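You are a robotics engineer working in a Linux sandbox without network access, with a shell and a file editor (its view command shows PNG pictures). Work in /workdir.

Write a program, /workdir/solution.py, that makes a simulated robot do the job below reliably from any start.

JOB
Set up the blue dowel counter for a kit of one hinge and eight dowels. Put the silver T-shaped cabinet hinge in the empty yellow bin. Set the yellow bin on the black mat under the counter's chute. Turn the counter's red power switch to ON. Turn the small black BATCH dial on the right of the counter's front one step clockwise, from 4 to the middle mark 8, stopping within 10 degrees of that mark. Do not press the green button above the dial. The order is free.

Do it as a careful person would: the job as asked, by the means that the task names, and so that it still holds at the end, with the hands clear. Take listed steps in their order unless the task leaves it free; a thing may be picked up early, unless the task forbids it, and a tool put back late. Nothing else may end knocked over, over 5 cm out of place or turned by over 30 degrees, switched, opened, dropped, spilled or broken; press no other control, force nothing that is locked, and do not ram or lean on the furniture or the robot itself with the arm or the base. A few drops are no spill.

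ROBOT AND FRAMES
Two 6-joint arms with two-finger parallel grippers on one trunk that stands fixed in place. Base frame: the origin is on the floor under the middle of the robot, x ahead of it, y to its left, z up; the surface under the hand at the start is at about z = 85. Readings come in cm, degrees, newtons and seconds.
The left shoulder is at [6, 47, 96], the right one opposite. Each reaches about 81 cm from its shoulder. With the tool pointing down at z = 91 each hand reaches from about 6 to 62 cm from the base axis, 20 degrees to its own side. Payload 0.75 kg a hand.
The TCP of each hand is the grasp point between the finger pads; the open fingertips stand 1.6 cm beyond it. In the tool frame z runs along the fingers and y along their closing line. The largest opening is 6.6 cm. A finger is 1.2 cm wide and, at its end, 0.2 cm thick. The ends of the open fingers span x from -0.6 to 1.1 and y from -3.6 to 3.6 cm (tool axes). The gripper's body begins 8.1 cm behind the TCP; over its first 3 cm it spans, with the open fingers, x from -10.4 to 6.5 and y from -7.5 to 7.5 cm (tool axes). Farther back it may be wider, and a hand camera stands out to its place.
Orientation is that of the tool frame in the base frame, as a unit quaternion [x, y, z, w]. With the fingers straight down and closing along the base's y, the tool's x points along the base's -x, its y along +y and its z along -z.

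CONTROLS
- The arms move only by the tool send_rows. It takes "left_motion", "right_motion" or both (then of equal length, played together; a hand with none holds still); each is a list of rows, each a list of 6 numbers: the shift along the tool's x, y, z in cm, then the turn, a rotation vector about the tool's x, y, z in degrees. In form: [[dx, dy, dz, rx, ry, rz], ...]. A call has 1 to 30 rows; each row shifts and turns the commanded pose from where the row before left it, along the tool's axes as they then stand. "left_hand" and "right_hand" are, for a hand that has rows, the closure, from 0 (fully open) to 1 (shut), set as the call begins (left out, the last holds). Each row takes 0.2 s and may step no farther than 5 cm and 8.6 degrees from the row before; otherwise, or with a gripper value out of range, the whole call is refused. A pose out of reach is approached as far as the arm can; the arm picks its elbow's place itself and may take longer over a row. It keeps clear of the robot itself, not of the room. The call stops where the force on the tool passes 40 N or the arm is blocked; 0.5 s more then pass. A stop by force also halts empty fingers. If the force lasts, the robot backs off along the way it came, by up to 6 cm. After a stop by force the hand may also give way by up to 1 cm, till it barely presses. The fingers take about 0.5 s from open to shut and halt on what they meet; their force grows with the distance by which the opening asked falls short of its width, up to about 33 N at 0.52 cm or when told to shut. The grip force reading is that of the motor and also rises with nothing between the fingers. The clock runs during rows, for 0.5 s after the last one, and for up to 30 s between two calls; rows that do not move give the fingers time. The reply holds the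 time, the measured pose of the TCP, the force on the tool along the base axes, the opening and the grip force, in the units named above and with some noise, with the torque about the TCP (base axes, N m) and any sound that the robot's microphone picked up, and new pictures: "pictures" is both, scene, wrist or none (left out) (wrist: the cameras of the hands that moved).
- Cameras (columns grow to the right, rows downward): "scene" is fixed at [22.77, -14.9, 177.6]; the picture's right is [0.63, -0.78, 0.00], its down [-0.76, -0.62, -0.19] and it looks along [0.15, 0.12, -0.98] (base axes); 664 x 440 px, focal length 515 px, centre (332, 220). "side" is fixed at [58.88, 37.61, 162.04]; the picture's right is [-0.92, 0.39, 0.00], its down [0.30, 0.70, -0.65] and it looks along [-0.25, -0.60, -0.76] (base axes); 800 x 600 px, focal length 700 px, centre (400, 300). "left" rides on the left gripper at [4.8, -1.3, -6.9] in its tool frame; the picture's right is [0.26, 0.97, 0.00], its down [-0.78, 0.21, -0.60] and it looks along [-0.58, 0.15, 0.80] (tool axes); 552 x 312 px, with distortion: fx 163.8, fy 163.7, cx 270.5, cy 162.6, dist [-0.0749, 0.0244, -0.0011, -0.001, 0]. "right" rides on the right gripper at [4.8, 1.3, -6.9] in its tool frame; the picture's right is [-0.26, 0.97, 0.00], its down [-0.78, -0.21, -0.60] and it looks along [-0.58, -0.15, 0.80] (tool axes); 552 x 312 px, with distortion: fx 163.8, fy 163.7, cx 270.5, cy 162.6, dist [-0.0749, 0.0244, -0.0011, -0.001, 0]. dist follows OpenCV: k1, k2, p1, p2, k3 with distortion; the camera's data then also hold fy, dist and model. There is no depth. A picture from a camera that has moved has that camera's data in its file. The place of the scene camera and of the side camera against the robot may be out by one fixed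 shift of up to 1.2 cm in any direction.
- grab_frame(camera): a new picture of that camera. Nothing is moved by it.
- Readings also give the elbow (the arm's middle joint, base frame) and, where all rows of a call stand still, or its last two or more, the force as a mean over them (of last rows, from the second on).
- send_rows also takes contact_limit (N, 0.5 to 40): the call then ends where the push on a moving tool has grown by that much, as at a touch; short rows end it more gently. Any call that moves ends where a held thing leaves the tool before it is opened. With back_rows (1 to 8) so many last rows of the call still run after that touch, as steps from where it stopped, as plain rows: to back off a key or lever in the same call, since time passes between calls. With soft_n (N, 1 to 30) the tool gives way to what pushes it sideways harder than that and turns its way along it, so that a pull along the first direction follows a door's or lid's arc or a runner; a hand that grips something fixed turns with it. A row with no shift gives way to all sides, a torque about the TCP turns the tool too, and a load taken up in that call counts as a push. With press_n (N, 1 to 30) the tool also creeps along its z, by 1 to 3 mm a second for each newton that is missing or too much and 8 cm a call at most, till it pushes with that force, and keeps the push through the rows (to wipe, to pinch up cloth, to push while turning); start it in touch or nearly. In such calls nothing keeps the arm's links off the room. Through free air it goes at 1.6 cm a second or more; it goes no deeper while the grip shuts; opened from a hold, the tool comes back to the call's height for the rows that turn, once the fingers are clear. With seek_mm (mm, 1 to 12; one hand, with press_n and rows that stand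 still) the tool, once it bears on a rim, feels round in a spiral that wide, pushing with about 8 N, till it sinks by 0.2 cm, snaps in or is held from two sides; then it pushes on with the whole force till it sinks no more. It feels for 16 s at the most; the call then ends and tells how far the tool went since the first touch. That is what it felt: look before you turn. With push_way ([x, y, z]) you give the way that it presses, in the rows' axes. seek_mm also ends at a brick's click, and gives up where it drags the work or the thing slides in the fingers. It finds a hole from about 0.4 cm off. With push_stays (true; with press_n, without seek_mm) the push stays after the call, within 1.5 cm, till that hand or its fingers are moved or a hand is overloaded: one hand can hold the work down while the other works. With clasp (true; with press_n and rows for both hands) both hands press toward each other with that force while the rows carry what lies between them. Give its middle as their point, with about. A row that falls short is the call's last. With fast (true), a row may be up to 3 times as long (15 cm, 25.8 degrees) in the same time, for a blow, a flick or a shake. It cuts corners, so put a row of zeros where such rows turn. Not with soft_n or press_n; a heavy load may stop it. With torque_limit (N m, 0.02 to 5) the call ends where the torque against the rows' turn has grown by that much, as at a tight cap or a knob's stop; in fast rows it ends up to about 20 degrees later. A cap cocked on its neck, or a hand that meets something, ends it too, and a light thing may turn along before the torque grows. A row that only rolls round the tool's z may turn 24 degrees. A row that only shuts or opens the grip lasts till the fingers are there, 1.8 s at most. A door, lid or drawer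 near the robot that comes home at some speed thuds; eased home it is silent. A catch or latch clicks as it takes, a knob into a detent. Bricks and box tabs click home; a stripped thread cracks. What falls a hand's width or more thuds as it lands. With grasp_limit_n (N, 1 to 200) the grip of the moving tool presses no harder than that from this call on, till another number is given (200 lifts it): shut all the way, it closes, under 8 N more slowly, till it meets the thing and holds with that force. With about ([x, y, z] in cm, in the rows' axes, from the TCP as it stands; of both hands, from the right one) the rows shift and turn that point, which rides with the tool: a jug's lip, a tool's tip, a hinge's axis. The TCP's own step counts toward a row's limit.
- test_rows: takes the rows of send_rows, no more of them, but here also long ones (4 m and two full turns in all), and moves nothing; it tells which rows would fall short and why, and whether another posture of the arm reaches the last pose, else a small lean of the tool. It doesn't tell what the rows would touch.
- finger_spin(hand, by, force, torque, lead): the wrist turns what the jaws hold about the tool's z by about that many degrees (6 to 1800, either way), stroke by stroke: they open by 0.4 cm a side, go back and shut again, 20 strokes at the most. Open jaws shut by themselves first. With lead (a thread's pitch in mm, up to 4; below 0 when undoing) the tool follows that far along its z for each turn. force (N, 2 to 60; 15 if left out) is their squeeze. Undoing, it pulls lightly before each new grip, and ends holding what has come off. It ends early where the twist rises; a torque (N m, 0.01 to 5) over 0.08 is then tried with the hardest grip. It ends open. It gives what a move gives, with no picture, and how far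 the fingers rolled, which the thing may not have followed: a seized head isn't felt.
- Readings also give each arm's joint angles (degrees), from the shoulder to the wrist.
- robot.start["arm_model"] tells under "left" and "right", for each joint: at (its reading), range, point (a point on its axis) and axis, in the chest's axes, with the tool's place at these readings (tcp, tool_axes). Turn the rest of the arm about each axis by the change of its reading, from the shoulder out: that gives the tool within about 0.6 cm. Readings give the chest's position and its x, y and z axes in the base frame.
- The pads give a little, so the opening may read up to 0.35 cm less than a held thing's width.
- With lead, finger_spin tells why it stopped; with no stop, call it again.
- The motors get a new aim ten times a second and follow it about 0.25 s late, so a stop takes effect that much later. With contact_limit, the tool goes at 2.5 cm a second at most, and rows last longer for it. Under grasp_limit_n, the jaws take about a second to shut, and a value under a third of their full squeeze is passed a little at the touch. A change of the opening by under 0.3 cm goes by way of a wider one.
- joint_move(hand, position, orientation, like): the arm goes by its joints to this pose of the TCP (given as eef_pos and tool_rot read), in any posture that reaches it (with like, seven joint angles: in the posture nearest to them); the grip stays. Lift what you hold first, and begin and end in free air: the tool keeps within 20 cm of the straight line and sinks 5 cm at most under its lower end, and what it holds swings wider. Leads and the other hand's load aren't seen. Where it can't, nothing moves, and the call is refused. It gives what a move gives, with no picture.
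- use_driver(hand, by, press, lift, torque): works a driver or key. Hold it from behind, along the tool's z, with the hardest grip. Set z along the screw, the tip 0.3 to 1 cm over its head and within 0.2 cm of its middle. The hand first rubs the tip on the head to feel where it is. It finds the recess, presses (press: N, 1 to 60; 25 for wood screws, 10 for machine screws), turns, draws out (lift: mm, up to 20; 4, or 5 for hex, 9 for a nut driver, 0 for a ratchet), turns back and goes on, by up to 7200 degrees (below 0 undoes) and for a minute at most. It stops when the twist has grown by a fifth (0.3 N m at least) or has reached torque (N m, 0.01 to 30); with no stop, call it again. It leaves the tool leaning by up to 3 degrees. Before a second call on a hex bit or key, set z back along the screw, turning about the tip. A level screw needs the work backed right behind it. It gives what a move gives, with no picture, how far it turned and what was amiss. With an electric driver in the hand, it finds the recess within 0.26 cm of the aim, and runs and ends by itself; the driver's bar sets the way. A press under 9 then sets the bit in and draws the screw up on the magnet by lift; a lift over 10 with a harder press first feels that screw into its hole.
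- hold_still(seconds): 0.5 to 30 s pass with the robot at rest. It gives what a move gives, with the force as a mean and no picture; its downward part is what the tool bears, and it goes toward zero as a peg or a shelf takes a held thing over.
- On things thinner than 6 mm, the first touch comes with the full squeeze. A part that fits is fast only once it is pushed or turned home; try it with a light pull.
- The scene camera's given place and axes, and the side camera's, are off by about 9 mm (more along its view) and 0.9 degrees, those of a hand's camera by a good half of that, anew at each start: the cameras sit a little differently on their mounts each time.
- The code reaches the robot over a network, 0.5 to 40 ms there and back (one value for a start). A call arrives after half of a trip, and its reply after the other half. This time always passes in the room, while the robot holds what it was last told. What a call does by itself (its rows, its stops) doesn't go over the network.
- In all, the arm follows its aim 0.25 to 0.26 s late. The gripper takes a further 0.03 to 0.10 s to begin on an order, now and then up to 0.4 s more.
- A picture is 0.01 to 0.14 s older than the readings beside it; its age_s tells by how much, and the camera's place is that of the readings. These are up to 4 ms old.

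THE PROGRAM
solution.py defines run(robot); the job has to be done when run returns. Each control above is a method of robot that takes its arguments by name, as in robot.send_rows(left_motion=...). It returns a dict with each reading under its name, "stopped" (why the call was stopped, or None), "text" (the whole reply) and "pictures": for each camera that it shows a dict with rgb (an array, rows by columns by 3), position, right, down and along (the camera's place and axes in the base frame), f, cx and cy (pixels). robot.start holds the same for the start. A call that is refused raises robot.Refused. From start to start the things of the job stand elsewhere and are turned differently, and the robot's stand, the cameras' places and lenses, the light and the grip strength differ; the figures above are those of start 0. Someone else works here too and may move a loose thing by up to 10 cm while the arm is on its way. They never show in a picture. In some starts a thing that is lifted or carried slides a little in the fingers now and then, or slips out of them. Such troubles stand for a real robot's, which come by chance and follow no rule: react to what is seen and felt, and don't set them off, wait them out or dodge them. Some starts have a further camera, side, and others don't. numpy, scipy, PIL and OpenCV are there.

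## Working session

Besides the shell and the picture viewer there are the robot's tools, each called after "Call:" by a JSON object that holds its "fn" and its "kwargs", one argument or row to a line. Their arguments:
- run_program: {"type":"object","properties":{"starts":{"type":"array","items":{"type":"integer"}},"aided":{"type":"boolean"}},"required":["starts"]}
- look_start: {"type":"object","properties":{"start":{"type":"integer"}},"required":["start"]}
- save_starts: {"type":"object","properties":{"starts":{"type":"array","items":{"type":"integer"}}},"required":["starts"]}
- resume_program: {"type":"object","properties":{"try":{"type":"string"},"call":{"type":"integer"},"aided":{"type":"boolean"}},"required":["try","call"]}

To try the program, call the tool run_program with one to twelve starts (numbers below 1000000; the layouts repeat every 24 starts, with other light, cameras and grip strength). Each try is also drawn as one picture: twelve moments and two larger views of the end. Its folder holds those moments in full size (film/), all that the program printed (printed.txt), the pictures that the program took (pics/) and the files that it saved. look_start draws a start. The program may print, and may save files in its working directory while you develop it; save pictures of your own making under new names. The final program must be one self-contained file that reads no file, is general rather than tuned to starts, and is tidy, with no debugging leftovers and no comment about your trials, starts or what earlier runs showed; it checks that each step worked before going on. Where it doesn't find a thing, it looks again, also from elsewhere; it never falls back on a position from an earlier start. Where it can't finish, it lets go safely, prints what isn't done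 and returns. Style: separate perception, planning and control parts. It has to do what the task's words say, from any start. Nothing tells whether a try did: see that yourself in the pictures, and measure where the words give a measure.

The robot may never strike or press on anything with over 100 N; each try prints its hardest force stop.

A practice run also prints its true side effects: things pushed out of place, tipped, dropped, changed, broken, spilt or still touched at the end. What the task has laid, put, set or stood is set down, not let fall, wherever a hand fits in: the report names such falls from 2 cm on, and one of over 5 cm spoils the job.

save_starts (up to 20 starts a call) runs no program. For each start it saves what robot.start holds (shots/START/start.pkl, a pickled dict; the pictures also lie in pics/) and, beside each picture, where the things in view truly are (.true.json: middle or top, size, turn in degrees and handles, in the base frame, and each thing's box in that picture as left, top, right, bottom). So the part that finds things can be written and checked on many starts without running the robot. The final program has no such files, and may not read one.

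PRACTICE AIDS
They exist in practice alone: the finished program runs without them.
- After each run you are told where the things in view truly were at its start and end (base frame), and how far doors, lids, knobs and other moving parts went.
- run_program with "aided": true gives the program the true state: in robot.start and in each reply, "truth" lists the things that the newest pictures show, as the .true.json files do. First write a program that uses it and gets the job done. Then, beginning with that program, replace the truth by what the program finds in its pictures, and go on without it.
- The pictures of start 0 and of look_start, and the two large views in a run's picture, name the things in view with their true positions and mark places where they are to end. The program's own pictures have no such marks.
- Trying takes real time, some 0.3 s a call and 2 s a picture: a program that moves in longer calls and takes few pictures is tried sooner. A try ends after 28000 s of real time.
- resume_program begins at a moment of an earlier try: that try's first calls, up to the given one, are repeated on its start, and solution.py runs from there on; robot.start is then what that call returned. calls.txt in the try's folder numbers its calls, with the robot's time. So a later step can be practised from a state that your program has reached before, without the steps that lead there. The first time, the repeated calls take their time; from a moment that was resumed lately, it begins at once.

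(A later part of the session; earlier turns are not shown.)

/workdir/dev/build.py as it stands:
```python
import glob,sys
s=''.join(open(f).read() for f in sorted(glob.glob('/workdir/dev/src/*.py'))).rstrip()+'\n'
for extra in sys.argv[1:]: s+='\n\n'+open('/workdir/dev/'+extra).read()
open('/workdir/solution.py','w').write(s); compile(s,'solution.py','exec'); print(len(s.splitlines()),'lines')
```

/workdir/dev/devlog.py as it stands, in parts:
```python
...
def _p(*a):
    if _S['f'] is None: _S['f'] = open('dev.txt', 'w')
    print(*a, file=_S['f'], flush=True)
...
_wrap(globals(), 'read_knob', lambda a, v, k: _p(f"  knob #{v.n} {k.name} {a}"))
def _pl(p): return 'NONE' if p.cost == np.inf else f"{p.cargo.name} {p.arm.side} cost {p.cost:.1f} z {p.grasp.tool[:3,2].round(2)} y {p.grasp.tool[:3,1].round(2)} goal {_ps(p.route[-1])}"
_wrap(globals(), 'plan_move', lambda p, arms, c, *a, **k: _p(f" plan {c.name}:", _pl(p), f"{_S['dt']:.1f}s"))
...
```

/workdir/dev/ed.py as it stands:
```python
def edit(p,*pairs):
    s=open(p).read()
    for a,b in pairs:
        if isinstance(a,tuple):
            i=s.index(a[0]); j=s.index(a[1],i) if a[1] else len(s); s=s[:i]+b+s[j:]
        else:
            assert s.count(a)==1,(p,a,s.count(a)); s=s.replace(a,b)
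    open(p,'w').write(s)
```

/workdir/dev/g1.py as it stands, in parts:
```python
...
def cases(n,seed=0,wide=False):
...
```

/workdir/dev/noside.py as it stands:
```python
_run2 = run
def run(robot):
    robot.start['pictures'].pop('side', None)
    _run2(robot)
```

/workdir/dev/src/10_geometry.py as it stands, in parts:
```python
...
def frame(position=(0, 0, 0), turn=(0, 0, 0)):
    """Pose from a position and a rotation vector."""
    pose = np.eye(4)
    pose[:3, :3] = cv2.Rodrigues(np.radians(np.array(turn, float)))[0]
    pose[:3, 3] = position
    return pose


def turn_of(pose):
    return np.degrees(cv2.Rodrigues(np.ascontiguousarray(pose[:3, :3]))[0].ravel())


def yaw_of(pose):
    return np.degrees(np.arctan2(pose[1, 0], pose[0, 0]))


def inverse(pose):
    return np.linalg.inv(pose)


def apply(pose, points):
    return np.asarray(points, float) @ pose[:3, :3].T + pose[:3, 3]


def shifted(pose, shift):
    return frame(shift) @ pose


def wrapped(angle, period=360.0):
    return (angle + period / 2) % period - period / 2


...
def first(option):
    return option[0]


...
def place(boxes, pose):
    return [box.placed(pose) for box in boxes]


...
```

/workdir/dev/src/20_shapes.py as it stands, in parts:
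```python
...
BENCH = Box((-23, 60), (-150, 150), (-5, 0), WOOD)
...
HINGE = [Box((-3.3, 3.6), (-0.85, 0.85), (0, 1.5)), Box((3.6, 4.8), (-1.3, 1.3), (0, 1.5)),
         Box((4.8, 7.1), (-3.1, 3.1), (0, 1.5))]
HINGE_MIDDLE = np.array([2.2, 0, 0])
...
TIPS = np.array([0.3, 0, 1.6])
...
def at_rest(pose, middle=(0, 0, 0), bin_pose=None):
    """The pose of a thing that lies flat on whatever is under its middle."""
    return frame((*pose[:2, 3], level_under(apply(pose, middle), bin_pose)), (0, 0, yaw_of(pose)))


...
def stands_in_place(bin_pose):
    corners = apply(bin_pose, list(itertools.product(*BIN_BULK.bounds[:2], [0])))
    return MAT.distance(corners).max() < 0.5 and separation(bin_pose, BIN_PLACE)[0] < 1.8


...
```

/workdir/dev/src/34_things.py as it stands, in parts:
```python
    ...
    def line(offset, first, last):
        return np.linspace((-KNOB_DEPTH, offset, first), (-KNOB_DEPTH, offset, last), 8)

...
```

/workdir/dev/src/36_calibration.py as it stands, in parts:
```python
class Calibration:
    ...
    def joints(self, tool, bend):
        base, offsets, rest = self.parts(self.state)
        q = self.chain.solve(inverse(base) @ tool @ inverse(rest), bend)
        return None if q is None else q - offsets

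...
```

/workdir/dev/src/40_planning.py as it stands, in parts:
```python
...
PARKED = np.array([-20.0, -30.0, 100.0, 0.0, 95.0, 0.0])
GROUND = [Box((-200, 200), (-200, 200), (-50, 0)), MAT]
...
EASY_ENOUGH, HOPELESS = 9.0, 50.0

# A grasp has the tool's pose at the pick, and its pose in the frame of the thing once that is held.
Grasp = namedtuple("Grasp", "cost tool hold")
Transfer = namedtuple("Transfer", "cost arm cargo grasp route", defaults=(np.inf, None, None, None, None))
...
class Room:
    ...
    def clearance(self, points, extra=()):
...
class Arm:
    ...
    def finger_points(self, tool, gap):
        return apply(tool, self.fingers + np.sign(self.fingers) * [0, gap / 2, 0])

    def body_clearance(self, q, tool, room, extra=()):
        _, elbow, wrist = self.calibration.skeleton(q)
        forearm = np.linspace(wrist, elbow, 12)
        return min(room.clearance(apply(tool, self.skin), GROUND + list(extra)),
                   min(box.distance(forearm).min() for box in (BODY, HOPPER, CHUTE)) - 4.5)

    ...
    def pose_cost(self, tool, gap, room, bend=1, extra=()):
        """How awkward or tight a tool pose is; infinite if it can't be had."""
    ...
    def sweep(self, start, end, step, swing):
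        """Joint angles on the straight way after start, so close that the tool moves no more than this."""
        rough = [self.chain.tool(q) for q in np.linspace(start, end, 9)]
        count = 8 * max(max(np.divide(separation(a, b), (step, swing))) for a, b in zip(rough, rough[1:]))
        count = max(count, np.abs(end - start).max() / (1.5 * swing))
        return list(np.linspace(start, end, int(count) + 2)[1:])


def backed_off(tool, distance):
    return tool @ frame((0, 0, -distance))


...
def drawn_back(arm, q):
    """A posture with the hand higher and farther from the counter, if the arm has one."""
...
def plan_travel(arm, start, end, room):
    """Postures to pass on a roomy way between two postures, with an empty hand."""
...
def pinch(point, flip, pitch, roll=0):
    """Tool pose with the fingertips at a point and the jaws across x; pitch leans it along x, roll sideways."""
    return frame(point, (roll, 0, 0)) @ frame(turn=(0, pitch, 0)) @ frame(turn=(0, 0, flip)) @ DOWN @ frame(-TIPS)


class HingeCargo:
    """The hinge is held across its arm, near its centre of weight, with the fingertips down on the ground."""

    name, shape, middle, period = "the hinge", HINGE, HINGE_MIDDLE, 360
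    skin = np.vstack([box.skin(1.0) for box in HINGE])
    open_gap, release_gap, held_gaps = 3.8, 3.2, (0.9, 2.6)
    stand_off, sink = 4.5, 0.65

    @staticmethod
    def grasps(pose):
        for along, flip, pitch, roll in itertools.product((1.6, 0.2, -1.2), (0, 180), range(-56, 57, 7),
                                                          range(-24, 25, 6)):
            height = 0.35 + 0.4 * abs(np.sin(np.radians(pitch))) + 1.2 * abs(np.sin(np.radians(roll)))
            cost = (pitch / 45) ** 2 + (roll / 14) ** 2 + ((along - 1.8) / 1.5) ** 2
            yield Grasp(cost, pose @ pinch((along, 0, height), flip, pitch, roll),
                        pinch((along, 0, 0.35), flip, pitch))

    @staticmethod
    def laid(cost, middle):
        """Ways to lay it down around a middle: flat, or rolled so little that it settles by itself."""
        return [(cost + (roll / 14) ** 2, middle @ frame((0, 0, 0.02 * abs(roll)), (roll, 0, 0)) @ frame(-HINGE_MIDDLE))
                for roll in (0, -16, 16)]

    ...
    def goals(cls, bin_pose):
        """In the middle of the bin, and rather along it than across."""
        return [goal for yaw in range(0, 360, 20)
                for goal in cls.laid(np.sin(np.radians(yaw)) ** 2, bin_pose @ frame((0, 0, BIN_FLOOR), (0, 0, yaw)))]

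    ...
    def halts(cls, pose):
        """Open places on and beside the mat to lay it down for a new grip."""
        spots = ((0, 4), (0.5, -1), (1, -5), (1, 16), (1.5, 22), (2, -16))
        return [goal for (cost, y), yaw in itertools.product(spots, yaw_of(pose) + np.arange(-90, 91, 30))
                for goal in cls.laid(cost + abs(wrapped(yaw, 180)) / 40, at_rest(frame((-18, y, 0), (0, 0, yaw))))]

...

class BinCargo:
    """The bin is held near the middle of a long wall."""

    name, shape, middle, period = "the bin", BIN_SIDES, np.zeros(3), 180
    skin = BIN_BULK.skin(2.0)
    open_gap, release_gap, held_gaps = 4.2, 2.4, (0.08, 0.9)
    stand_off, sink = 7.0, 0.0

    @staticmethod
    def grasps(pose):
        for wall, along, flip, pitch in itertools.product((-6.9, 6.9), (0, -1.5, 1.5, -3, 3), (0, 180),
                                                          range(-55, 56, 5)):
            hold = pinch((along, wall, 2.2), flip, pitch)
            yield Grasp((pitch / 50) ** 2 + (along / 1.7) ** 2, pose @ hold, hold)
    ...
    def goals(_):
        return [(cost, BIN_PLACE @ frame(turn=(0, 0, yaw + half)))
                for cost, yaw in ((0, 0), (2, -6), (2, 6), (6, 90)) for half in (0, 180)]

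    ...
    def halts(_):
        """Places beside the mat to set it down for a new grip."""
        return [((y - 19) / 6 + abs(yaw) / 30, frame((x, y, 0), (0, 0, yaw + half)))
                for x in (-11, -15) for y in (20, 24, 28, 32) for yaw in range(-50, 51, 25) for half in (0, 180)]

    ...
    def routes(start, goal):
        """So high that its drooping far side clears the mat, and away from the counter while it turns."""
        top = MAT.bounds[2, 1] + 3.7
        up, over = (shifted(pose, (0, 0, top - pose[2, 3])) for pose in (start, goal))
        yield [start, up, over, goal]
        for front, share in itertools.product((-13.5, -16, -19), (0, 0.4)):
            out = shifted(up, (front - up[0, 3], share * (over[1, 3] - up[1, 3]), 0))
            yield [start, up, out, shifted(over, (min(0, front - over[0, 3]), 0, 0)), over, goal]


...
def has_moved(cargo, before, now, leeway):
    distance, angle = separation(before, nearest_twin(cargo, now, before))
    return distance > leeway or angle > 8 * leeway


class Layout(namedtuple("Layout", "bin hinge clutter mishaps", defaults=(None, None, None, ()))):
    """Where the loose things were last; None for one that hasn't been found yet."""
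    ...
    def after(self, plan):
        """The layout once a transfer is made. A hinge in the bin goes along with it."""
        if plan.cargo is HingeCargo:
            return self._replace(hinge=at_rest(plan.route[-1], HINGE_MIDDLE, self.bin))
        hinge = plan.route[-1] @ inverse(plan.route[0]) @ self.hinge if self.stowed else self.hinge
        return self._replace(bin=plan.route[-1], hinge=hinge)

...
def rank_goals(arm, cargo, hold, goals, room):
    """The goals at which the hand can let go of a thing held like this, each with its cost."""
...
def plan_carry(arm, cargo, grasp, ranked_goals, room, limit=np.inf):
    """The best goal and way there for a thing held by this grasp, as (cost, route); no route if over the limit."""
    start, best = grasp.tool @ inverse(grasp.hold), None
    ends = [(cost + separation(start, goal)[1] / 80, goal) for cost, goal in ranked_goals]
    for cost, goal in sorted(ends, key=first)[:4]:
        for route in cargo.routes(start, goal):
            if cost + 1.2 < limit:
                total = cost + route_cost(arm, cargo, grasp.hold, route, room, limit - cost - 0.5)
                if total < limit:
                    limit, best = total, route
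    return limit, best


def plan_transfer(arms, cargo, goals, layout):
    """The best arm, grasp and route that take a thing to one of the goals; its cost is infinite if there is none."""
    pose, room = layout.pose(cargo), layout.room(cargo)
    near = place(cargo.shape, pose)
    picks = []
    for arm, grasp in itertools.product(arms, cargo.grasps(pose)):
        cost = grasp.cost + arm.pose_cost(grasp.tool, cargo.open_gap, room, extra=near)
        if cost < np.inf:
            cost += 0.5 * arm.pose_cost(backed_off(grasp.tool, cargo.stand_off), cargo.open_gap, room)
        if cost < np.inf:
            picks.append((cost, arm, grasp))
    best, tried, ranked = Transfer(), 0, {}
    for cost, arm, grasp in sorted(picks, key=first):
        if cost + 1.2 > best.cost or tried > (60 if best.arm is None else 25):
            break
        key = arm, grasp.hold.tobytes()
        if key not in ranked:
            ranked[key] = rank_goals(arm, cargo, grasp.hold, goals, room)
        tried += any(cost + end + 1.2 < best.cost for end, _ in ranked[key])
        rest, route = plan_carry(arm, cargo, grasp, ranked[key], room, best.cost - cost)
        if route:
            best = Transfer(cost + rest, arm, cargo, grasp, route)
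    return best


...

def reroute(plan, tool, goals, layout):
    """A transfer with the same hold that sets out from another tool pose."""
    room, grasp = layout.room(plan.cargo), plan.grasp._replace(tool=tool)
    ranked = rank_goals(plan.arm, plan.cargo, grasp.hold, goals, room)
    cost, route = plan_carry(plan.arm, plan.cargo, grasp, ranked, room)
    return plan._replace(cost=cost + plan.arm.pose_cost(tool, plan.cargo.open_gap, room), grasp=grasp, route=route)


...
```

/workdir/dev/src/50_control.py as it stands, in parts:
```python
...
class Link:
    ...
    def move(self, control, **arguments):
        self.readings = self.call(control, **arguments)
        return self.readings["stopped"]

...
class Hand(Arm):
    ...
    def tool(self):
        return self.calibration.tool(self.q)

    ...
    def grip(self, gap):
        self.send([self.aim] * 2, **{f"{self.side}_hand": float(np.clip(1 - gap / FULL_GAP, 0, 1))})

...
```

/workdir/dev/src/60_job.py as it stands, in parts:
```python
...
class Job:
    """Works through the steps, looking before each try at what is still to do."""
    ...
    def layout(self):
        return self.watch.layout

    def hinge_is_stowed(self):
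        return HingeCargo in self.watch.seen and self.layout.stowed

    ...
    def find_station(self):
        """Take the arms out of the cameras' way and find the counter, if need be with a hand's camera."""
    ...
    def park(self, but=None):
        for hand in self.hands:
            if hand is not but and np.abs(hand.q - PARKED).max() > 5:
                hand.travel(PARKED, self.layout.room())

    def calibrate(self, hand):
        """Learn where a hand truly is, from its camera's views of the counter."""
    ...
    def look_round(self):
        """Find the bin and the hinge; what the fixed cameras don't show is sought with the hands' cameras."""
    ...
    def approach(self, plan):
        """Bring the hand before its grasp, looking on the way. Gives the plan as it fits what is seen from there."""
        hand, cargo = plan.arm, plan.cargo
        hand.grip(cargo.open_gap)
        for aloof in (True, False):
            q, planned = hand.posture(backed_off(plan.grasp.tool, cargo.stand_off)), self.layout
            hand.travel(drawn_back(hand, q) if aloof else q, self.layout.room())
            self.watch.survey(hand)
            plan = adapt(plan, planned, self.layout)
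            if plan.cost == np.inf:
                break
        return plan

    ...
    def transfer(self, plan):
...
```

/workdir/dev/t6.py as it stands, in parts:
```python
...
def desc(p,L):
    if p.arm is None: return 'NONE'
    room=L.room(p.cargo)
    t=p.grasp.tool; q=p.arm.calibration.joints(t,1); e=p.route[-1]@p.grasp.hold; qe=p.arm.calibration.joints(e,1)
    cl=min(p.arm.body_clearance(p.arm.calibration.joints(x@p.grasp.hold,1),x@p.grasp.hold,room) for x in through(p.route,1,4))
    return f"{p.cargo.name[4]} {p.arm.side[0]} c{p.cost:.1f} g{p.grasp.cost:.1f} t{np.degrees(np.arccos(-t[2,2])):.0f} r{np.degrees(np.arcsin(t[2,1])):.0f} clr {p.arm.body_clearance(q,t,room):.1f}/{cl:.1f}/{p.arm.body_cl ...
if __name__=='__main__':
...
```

```bash
cd /workdir/dev; export OMP_NUM_THREADS=1 OPENBLAS_NUM_THREADS=1; python - <<'E'
from ed import edit
edit('src/40_planning.py',
('''# A grasp has the tool's pose at the pick, and its pose in the frame of the thing once that is held.
Grasp = namedtuple("Grasp", "cost tool hold")''','''# A grasp has the tool's pose and opening at the pick, and its pose in the frame of the thing once that is held.
Grasp = namedtuple("Grasp", "cost tool gap hold")'''),
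(('class HingeCargo:','    @staticmethod\n    def laid'),'''def hinge_grasps(spots, skews, pitches, rolls):
    """Pinches with the fingertips down on the ground. As they shut, skewed jaws turn the hinge into line."""
    grasps = []
    for (cost, spot), skew, flip, pitch, roll in itertools.product(spots, skews, (0, 180), pitches, rolls):
        gap = 3.8 + abs(skew) / 22 + abs(spot[1, 3]) / 4
        height = 0.35 + 0.4 * abs(np.sin(np.radians(pitch))) + (gap / 2 - 0.7) * abs(np.sin(np.radians(roll)))
        grasps.append(Grasp(cost + (skew / 22) ** 2 + (pitch / 45) ** 2 + (roll / 14) ** 2,
                            spot @ frame(turn=(0, 0, skew)) @ pinch((0, 0, height), flip, pitch, roll), gap,
                            spot @ pinch((0, 0, 0.35), flip, pitch)))
    return grasps


def bin_grasps():
    grasps = []
    for wall, along, flip, pitch in itertools.product((-6.9, 6.9), (0, -1.5, 1.5, -3, 3), (0, 180), range(-55, 56, 5)):
        hold = pinch((along, wall, 2.2), flip, pitch)
        grasps.append(Grasp((pitch / 50) ** 2 + (along / 1.7) ** 2, hold, 4.2, hold))
    return grasps


class HingeCargo:
    """The hinge is held across its arm, near its centre of weight.

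    The makeshift grasps, askew or by a wing of its plate, only serve to fetch it out of a tight place.
    """

    name, shape, middle, period = "the hinge", HINGE, HINGE_MIDDLE, 360
    skin = np.vstack([box.skin(1.0) for box in HINGE])
    release_gap, held_gaps = 3.3, (0.9, 2.7)
    stand_off, sink = 4.5, 0.65

    on_arm = [(((x - 1.8) / 1.5) ** 2, frame((x, 0, 0))) for x in (1.6, 0.2, -1.2)]
    on_wing = [(7, frame((5.9, y, 0), (0, 0, 90))) for y in (-2.35, 2.35)]
    leans = (-49, -45, -40, -33, -25, 25, 33, 40, 45, 49)
    grasps = hinge_grasps(on_arm, [0], range(-56, 57, 7), range(-24, 25, 6))
    makeshifts = (hinge_grasps([(3 - x / 2, frame((x, 0, 0))) for x in (1.2, -0.4, -2)], (-35, -18, 18, 35),
                               leans, range(-24, 25, 12))
                  + hinge_grasps(on_wing, (-20, 0, 20), leans, range(-24, 25, 12)))

'''),
(('        """Open places on and beside','class BinCargo'),'''        """Groups of open places on and beside the mat to lay it down for a new grip."""
        for spots in ([(0, 4)], [(0.5, -1), (1, -5)], [(1, 16), (1.5, 22), (2, -16)]):
            yield [goal for (cost, y), yaw in itertools.product(spots, yaw_of(pose) + np.arange(-90, 91, 30))
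                   for goal in cls.laid(cost + abs(wrapped(yaw, 180)) / 40, at_rest(frame((-18, y, 0), (0, 0, yaw))))]

    @staticmethod
    def routes(start, goal, tool):
        """Back along the fingers, out from under the chute, then just over the ground or over the bin's wall."""
        exits = [(0, 0, 1), (-4, 0, 1), (-4, 0, 0), (-8, 0, 0.5), (-8, 0, 0), (-4, -3, 0.5), (-4, 3, 0.5),
                 (-9, -3, 0), (-9, 3, 0)]
        for top, (back, aside, rise), share in itertools.product((2.4, goal[2, 3] + 6.2), exits, (0.15, 0.5)):
            up = shifted(start, (*-tool[:2, 2], np.clip(top - start[2, 3], 0, 1)))
            over = shifted(goal, (0, 0, top - goal[2, 3]))
            out = shifted(up, (back, aside, rise * (top - up[2, 3])))
            midway = shifted(out @ frame(turn=share * turn_of(inverse(out) @ over)), share * (over - out)[:3, 3])
            midway[[0, 2], 3] = min(midway[0, 3], out[0, 3]), top
            if not back or apply(out, HINGE_MIDDLE)[0] > BENCH.bounds[0, 0]:
                yield [start, up, out, midway, over, goal]


'''),
(('    open_gap, release_gap, held_gaps = 4.2','    @staticmethod\n    def goals(_)'),'''    release_gap, held_gaps = 2.4, (0.08, 0.9)
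    stand_off, sink = 7.0, 0.0
    grasps, makeshifts = bin_grasps(), []

'''),
(('        """Places beside the mat to set','        """So high that'),'''        """Groups of places beside the mat to set it down for a new grip, or out of the hand's way."""
        for y in (20, 32, 26):
            yield [((y - 19) / 6 + abs(yaw) / 30, frame((x, y, 0), (0, 0, yaw + half)))
                   for x in (-11, -15) for yaw in range(-50, 51, 25) for half in (0, 180)]

    @staticmethod
    def routes(start, goal, _):
'''),
('cargo.routes(start, goal):','cargo.routes(start, goal, grasp.tool):'),
(('def plan_transfer(','def reroute('),'''def rank_picks(arms, cargo, grasps, layout):
    """The arms and grasps that can take a thing from where it is, the best first."""
    pose, room = layout.pose(cargo), layout.room(cargo)
    near = place(cargo.shape, pose)
    picks = []
    for arm, grasp in itertools.product(arms, [grasp._replace(tool=pose @ grasp.tool) for grasp in grasps]):
        cost = grasp.cost + arm.pose_cost(grasp.tool, grasp.gap, room, extra=near)
        if cost < np.inf:
            cost += 0.5 * arm.pose_cost(backed_off(grasp.tool, cargo.stand_off), grasp.gap, room)
        if cost < np.inf:
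            picks.append((cost, arm, grasp))
    return sorted(picks, key=first)


def plan_transfer(picks, cargo, goals, layout, limit):
    """The best pick and route that take a thing to one of the goals; its cost is infinite if none is in the limit."""
    best, room, tried, ranked = Transfer(), layout.room(cargo), 0, {}
    for cost, arm, grasp in picks:
        if cost + 1.2 > limit or tried > (60 if best.arm is None else 25):
            break
        key = arm, grasp.hold.tobytes()
        if key not in ranked:
            ranked[key] = rank_goals(arm, cargo, grasp.hold, goals, room)
        tried += any(cost + end + 1.2 < limit for end, _ in ranked[key])
        rest, route = plan_carry(arm, cargo, grasp, ranked[key], room, limit - cost)
        if route:
            limit = cost + rest
            best = Transfer(limit, arm, cargo, grasp, route)
    return best


def plan_halts(arms, cargo, layout, limit):
    """Transfers that put a thing somewhere else for the time being."""
    pose, picks = layout.pose(cargo), rank_picks(arms, cargo, cargo.grasps + cargo.makeshifts, layout)
    for halts in cargo.halts(pose):
        halts = [(cost, halt) for cost, halt in halts if has_moved(cargo, pose, at_rest(halt, cargo.middle), 2.5)]
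        yield plan_transfer(picks, cargo, halts, layout, limit)


def plan_move(arms, cargo, layout, limit=np.inf, shunted=()):
    """A transfer of a thing to its goal or, where that is tight or out of reach, one that makes this easier."""
    best = plan_transfer(rank_picks(arms, cargo, cargo.grasps, layout), cargo, cargo.goals(layout.bin), layout, limit)
    enough = EASY_ENOUGH
    for thing in dict.fromkeys((cargo, BinCargo)):
        if thing in shunted or min(best.cost, limit) <= enough:
            continue
        for stage in plan_halts(arms, thing, layout, min(best.cost, limit) - 4):
            spare = min(best.cost, limit) - stage.cost - 1 if stage.route else 0
            if spare > 3:
                onward = plan_move(arms, cargo, layout.after(stage), spare, (*shunted, thing)).cost
                onward = min(onward, HOPELESS) if thing is HingeCargo else onward
                best = min(best, stage._replace(cost=stage.cost + 1 + onward), key=first)
            enough += 2
            if best.cost <= enough:
                break
    return best


'''),
('plan.cargo.open_gap, room)','grasp.gap, room)'))
edit('src/60_job.py',('hand.grip(cargo.open_gap)','hand.grip(plan.grasp.gap)'))
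edit('t6.py',("g{p.grasp.cost:.1f} t","g{p.grasp.cost:.1f}{'W' if abs(apply(p.grasp.hold,TIPS)[0]-5.9)<.1 else ''}{'S%.0f'%((p.grasp.gap-3.8)*22) if p.grasp.gap>4.4 else ''} t"))
E
cat > g2.py <<'E'
from g1 import *
def travel_clear(p,L):
    arm=p.arm; room=L.room(); q=arm.calibration.joints(backed_off(p.grasp.tool,p.cargo.stand_off),1); a=PARKED; m=9
    for e in (drawn_back(arm,q),q):
        for b in plan_travel(arm,a,e,room):
            for x in arm.sweep(a,b,1.5,5):
                t=arm.calibration.tool(x); m=min(m,arm.body_clearance(x,t,room),room.clearance(arm.finger_points(t,p.grasp.gap),GROUND))
            a=b
    return m
def seq(i,arms,b,h,whole=False):
    L=Layout(b,h); o=f'{i} {h[:2,3].round(1)} {yaw_of(h):.0f}' if not whole else f'{i} {b[:2,3].round(1)} {yaw_of(b):.0f}'; t0=time.time(); worst=0
    for k in range(6):
        c=HingeCargo if not L.stowed else BinCargo if whole and not stands_in_place(L.bin) else None
        if c is None: break
        p=plan_move(arms,c,L); o+=' | '+desc(p,L); worst=max(worst,p.cost)
        if p.arm is None: break
        m=travel_clear(p,L)
        if m<1.2: o+=f' TRAVEL {m:.1f}'; worst=99
        L=L.after(p)
    return worst,o+f' {time.time()-t0:.0f}s'
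if __name__=='__main__':
    C=[c for c in cases(120) if c[3][0,3]>-10.6]
    for c in C[int(sys.argv[1])::2]:
        w,o=seq(*c); print(o if w>12 else 'easy',flush=True)
E
python build.py; (timeout 560 python g2.py 0 > o0.txt 2>&1 & timeout 560 python g2.py 1 > o1.txt 2>&1; wait); sort -n o0.txt o1.txt | uniq -c | sed 's/  */ /g' | cut -c1-300
```

```text
1701 lines
 1 0 [-6.3 3.2] 155 | b l c20.6 g0.0 t5 r0 clr 8.0/8.0/8.0 el 77/94 to [-11. 32.] | h l c17.0 g9.4WS33 t41 r12 clr 1.8/1.8/3.9 el 61/92 to [-16. 16.] | h l c1.8 g0.2 t6 r6 clr 4.2/4.0/4.0 el 60/78 to [-9. 32.] 29s
 8 easy
 1 1 [-7.2 3.4] -165 | h l c15.0 g7.2S18 t53 r-24 clr 1.8/1.7/1.7 el 81/88 to [-16. 3.] | h l c1.6 g0.2 t21 r0 clr 3.0/2.8/3.7 el 68/107 to [-10. 25.] 5s
 1 1 [-8.4 2. ] 136 | h r c13.3 g9.1WS33 t35 r-12 clr 2.3/2.8/3.8 el 76/102 to [-16. 3.] | h l c1.6 g0.2 t21 r0 clr 3.0/2.8/3.7 el 68/107 to [-10. 25.] 4s
 1 2 [-10.2 -1.6] -4 | h r c14.2 g6.2S18 t41 r-12 clr 1.7/1.8/2.1 el 116/119 to [-20. 4.] | h r c4.2 g0.2 t21 r-0 clr 4.1/3.6/3.6 el 107/58 to [-15. 22.] 9s
 1 3 [-4.8 -0.7] -126 | h r c19.2 g11.8WS33 t50 r24 clr 1.8/2.3/2.4 el 100/109 to [-19. 6.] | h l c2.5 g0.8 t18 r12 clr 2.9/2.3/2.3 el 70/86 to [-8. 27.] 10s
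 1 4 [-10.5 -0.3] -77 | h l c13.8 g8.4S18 t46 r24 clr 2.0/2.7/3.3 el 84/100 to [-20. 5.] | h l c1.1 g0.1 t14 r-0 clr 3.0/2.7/4.4 el 70/106 to [-19. 24.] 4s
 1 4 [-9.5 -5.3] 175 | h r c12.0 g1.7 t35 r0 clr 1.3/1.3/3.0 el 64/63 to [-16. 5.] | h l c2.1 g0.3 t15 r6 clr 2.5/2.5/4.3 el 63/100 to [-15. 25.] 5s
 1 6 [-8.1 -2.2] 59 | b l c19.2 g0.0 t0 r0 clr 8.0/8.0/8.0 el 77/74 to [-15. 32.] | h r c14.7 g6.4S18 t46 r12 clr 2.1/1.6/1.6 el 96/67 to [-20. 16.] | h l c1.4 g0.6 t29 r6 clr 3.0/2.8/2.8 el 64/92 to [-17. 32.] 107s
 1 6 [-8.4 5.9] -26 | b l c19.3 g0.0 t0 r0 clr 8.0/8.0/8.0 el 77/74 to [-15. 32.] | h r c14.9 g5.7S18 t45 r0 clr 1.3/1.4/1.6 el 65/73 to [-20. 16.] | h l c1.6 g0.6 t29 r6 clr 3.5/2.8/2.8 el 61/92 to [-17. 32.] 70s
 1 6 [-8.9 -4.9] 153 | b l c20.4 g0.0 t0 r0 clr 8.0/8.0/8.0 el 77/74 to [-15. 32.] | h r c15.9 g8.4WS33 t33 r0 clr 2.7/2.0/3.2 el 105/82 to [-16. 15.] | h l c2.6 g0.2 t21 r0 clr 3.4/3.7/3.7 el 56/84 to [-13. 32.] 48s
 1 6 [-9.3 5.7] 0 | b l c14.2 g0.0 t0 r0 clr 8.0/8.0/8.0 el 77/74 to [-15. 32.] | h r c9.7 g2.7 t43 r-12 clr 1.5/1.7/2.2 el 60/62 to [-20. 16.] | h l c1.4 g0.6 t29 r6 clr 3.1/2.8/2.8 el 63/92 to [-17. 32.] 64s
 1 6 [-9.3 -1.2] 24 | b l c21.6 g0.0 t0 r0 clr 8.0/8.0/8.0 el 77/74 to [-15. 32.] | h r c17.2 g8.4S18 t46 r24 clr 1.6/2.1/2.5 el 92/85 to [-20. 15.] | h l c3.4 g1.1 t30 r12 clr 4.3/2.8/2.8 el 55/92 to [-17. 32.] 99s
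 1 7 [-10.5 2.9] 79 | b l c15.1 g0.0 t0 r0 clr 8.0/8.0/8.0 el 97/77 to [-15. 20.] | h r c13.2 g6.3S18 t34 r-24 clr 2.5/2.5/3.2 el 63/94 to [-16. 4.] | h r c3.6 g0.2 t21 r0 clr 2.9/2.2/2.2 el 93/62 to [-13. 20.] 18s
 1 8 [-7.9 3.7] -89 | h r c17.7 g9.4WS33 t41 r-12 clr 1.7/1.7/2.1 el 82/90 to [-19. 6.] | h l c2.5 g0.6 t29 r6 clr 3.3/2.8/2.8 el 89/85 to [-7. 28.] 22s
 1 8 [-8.9 -1.9] 94 | h r c14.0 g8.3S35 t46 r12 clr 2.0/1.8/2.4 el 79/70 to [-20. 4.] | h l c2.0 g0.1 t14 r-0 clr 3.1/2.9/4.3 el 64/85 to [-8. 26.] 13s
 1 8 [-9.4 0.9] -65 | h l c14.8 g8.1S35 t41 r12 clr 2.0/2.1/2.1 el 84/93 to [-20. 4.] | h l c2.0 g0.1 t14 r-0 clr 3.0/2.7/4.3 el 67/85 to [-8. 26.] 10s
 1 8 [-9.7 -2.4] -176 | h r c13.2 g2.5 t37 r-12 clr 1.4/1.6/3.5 el 72/70 to [-16. -1.] | h l c4.0 g0.4 t22 r6 clr 2.9/2.9/3.6 el 57/89 to [-4. 26.] 6s
 1 8 [-9.9 2.3] -98 | h r c14.1 g9.1WS33 t35 r-12 clr 2.4/2.2/4.0 el 82/81 to [-19. 6.] | h l c1.4 g0.4 t28 r-0 clr 3.6/2.8/2.8 el 89/85 to [-7. 28.] 11s
 1 9 [-8.9 -1. ] 154 | h r c13.6 g6.8S18 t46 r-24 clr 1.5/2.0/2.1 el 96/83 to [-16. 4.] | h l c1.8 g0.3 t15 r6 clr 3.1/2.9/4.4 el 63/92 to [-13. 19.] 6s
 1 10 [-8. -2.2] 99 | h l c18.5 g9.1WS33 t35 r12 clr 1.5/2.0/4.0 el 78/101 to [-19. 2.] | h l c4.2 g1.8 t23 r18 clr 2.3/2.4/3.8 el 59/72 to [-14. 20.] 17s
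 1 10 [-9.6 -2.4] 84 | h r c12.8 g6.4S18 t46 r12 clr 2.1/1.8/2.4 el 79/87 to [-20. 3.] | h l c2.3 g0.3 t15 r6 clr 3.6/2.3/3.8 el 65/72 to [-14. 20.] 8s
 1 13 [-6. -7.3] 108 | h r c19.2 g9.4WS33 t41 r-12 clr 1.8/1.7/2.1 el 95/89 to [-17. 2.] | h l c4.1 g0.3 t15 r6 clr 2.0/1.9/2.2 el 65/92 to [-7. 25.] 19s
 1 13 [-7.9 -6.3] -42 | h r c14.1 g8.3S35 t46 r12 clr 1.6/1.8/2.4 el 98/73 to [-20. 4.] | h l c1.2 g0.1 t14 r-0 clr 3.0/2.7/4.3 el 63/97 to [-11. 26.] 7s
 1 14 [-8.5 -0.3] -32 | h r c18.1 g8.6S18 t50 r24 clr 1.6/2.4/2.4 el 88/111 to [-20. 4.] | h r c8.9 g0.1 t14 r-0 clr 2.9/2.7/3.4 el 93/84 to [-20. 5.] | h l c7.6 g1.1 t30 r12 clr 4.6/2.8/2.8 el 59/55 to [-11. 23.] 39s
 1 15 [-10.2 -1.7] 148 | h r c13.4 g6.8S18 t46 r-24 clr 1.8/2.1/2.1 el 96/78 to [-16. 4.] | h l c2.6 g0.2 t21 r0 clr 3.0/2.9/3.1 el 63/94 to [-2. 31.] 8s
 1 16 [-9.1 1.5] 105 | h l c15.9 g8.7W t46 r-12 clr 2.4/2.4/2.4 el 82/86 to [-17. 2.] | h l c2.4 g0.2 t21 r0 clr 2.4/2.6/3.5 el 76/74 to [-13. 20.] 6s
 1 16 [-9.8 3.5] 98 | b l c18.6 g0.0 t0 r0 clr 8.0/8.0/8.0 el 93/86 to [-11. 26.] | h l c15.4 g8.1WS33 t25 r0 clr 3.9/4.0/4.9 el 81/94 to [-19. 2.] | h l c4.2 g1.8 t23 r18 clr 2.3/2.5/4.3 el 60/93 to [-13. 25.] 22s
 1 17 [-6. 1.5] 86 | h l c15.9 g8.4WS33 t33 r0 clr 1.9/1.8/4.0 el 99/110 to [-19. -3.] | h l c2.6 g0.3 t15 r6 clr 2.0/2.0/4.3 el 61/116 to [-18. 28.] 8s
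 1 17 [-8. 0.6] -174 | h l c14.7 g8.7W t46 r12 clr 2.4/2.2/2.4 el 108/123 to [-16. 4.] | h l c2.5 g0.2 t9 r6 clr 2.8/2.3/4.9 el 87/116 to [-16. 32.] 4s
 1 18 [-10.5 -1.4] -168 | h r c15.8 g3.4 t39 r-18 clr 2.0/1.9/3.3 el 78/64 to [-16. 4.] | h l c6.6 g2.3 t30 r12 clr 2.7/1.9/1.9 el 50/67 to [-17. 21.] 9s
 1 18 [-8. -3.1] 155 | h r c18.9 g7.2S18 t53 r24 clr 1.8/1.7/1.7 el 82/72 to [-16. 4.] | h l c5.7 g2.3 t30 r12 clr 2.1/2.5/2.8 el 54/92 to [-16. 19.] 9s
 1 18 [-8.3 0.8] 93 | b l c19.9 g0.0 t0 r0 clr 8.0/8.0/8.0 el 87/84 to [-15. 32.] | h l c15.4 g9.1WS33 t35 r12 clr 2.9/3.2/3.2 el 61/81 to [-17. 14.] | h l c1.8 g0.0 t7 r0 clr 3.3/3.2/3.2 el 63/84 to [-13. 31.] 19s
 1 19 [-5.3 -1.1] 142 | h r c20.5 g11.8WS33 t50 r-24 clr 1.5/2.0/2.4 el 131/137 to [-17. 2.] | h r c2.9 g0.1 t14 r0 clr 2.6/2.4/4.3 el 97/60 to [-9. 21.] 14s
 1 20 [-10.1 0.2] -115 | h r c17.2 g8.4WS33 t33 r-0 clr 2.6/2.6/4.0 el 96/81 to [-17. 6.] | h l c5.5 g3.1 t28 r-24 clr 2.9/3.1/4.3 el 61/69 to [-13. 22.] 10s
 1 20 [-4.2 -6.4] 104 | h r c33.2 g10.7S35 t53 r-24 clr 1.1/1.4/1.4 el 101/113 to [-19. 2.] | h l c6.5 g3.1 t28 r-24 clr 3.1/3.3/4.3 el 57/60 to [-15. 18.] 22s
 1 20 [-6.6 -6.1] 66 | h r c14.3 g4.9 t42 r0 clr 1.6/1.4/3.0 el 94/98 to [-20. 4.] | h l c3.5 g2.1 t33 r18 clr 3.3/2.8/2.8 el 60/84 to [-16. 20.] 25s
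 1 21 [-10.3 -2.6] 58 | h r c13.0 g6.5 t45 r18 clr 1.9/1.8/3.0 el 100/83 to [-20. 4.] | h l c2.3 g0.2 t21 r-0 clr 4.1/3.6/3.6 el 65/99 to [-19. 29.] 29s
 1 21 [-7.3 -5.7] -91 | h r c14.1 g8.1WS33 t25 r-0 clr 3.1/2.4/3.4 el 102/96 to [-19. 6.] | h l c2.7 g0.8 t18 r12 clr 2.2/2.3/2.3 el 69/122 to [-20. 33.] 7s
 1 21 [-9.8 -6.6] 139 | h r c13.9 g7.0S18 t50 r24 clr 1.8/2.4/2.4 el 100/72 to [-16. 4.] | h l c2.7 g0.2 t21 r0 clr 2.9/2.8/3.4 el 67/128 to [-17. 31.] 8s
 1 22 [-10.5 -2.8] 116 | h r c15.4 g8.4WS33 t33 r0 clr 2.4/2.4/4.0 el 85/89 to [-17. 2.] | h l c3.6 g0.8 t18 r12 clr 2.4/2.2/2.2 el 65/93 to [-5. 28.] 12s
 1 22 [-7.2 -7.3] 115 | h r c16.6 g9.1WS33 t35 r-12 clr 2.3/2.2/4.0 el 98/89 to [-17. 2.] | h l c3.7 g0.8 t18 r12 clr 2.3/2.2/2.2 el 65/93 to [-5. 28.] 8s
 1 22 [-8.3 -2. ] -95 | h r c14.4 g8.1WS33 t25 r-0 clr 2.5/2.4/3.8 el 96/95 to [-19. 6.] | h l c2.9 g0.8 t18 r12 clr 2.8/2.2/2.2 el 70/97 to [-9. 30.] 8s
 1 22 [-9.3 -0.1] 145 | h r c16.1 g9.1WS33 t35 r12 clr 2.5/3.1/4.0 el 92/88 to [-17. 2.] | h l c3.7 g0.8 t18 r12 clr 2.2/2.2/2.2 el 65/93 to [-5. 28.] 9s
 1 23 [-4. -4.3] -116 | h r c15.0 g8.8WS33 t45 r0 clr 1.9/2.1/2.4 el 76/78 to [-18. 6.] | h l c1.2 g0.2 t21 r-0 clr 2.5/3.0/3.6 el 76/86 to [-10. 23.] 4s
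 1 23 [-9.6 3.4] 70 | b l c21.7 g0.0 t0 r0 clr 3.8/3.8/5.4 el 80/77 to [-11. 32.] | h l c13.5 g8.4WS33 t33 r0 clr 2.5/2.9/3.3 el 87/99 to [-20. 3.] | h l c2.3 g0.8 t18 r12 clr 2.7/2.8/4.3 el 66/101 to [-13. 31.] 28s
```

```bash
cd /workdir/dev; cat > stress.py <<'E'
def _stress(robot):
    job = Job(robot); job.find_station(); job.look_round()
    for hand in job.hands: job.calibrate(hand)
    rng = np.random.default_rng(int(np.sum(robot.start['pictures']['scene']['rgb'], dtype=np.int64)) % 9999)
    for n in range(4):
        try:
            job.park(); job.look_round(); old = job.layout.hinge
            picks = rank_picks(job.hands, HingeCargo, HingeCargo.grasps + HingeCargo.makeshifts, job.layout)
            for _ in range(60):
                goal = frame((rng.uniform(-10, -4), rng.uniform(-6, 5), .8), (0, 0, rng.uniform(0, 360)))
                if apply(goal, HingeCargo.skin)[:, 0].max() > -1: continue
                plan = plan_transfer(picks, HingeCargo, [(0, goal)], job.layout, 26)
                if plan.route: break
            _p(' HIDE', _pl(plan))
            job.park(but=plan.arm); plan = job.approach(plan)
            if plan.cost < np.inf: job.transfer(plan)
            job.watch.layout = job.layout._replace(hinge=old)
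        except Setback as s: print('hide', s)
        for _ in range(4):
            try:
                job.park(); job.look_round()
                if job.layout.hinge[0, 3] < -13 and HingeCargo in job.watch.seen or job.hinge_is_stowed(): break
                _p(' FETCH'); job.move(HingeCargo)
            except Setback as s: print('fetch', s)
    job.park()
_run = _stress
E
python - <<'E'
from ed import edit
edit('devlog.py',("cost {p.cost:.1f} z","cost {p.cost:.1f} at {apply(p.grasp.hold,TIPS)[:2].round(1)} gap {p.grasp.gap:.1f} z"))
E
python build.py devlog.py stress.py noside.py
```

```text
1802 lines
```

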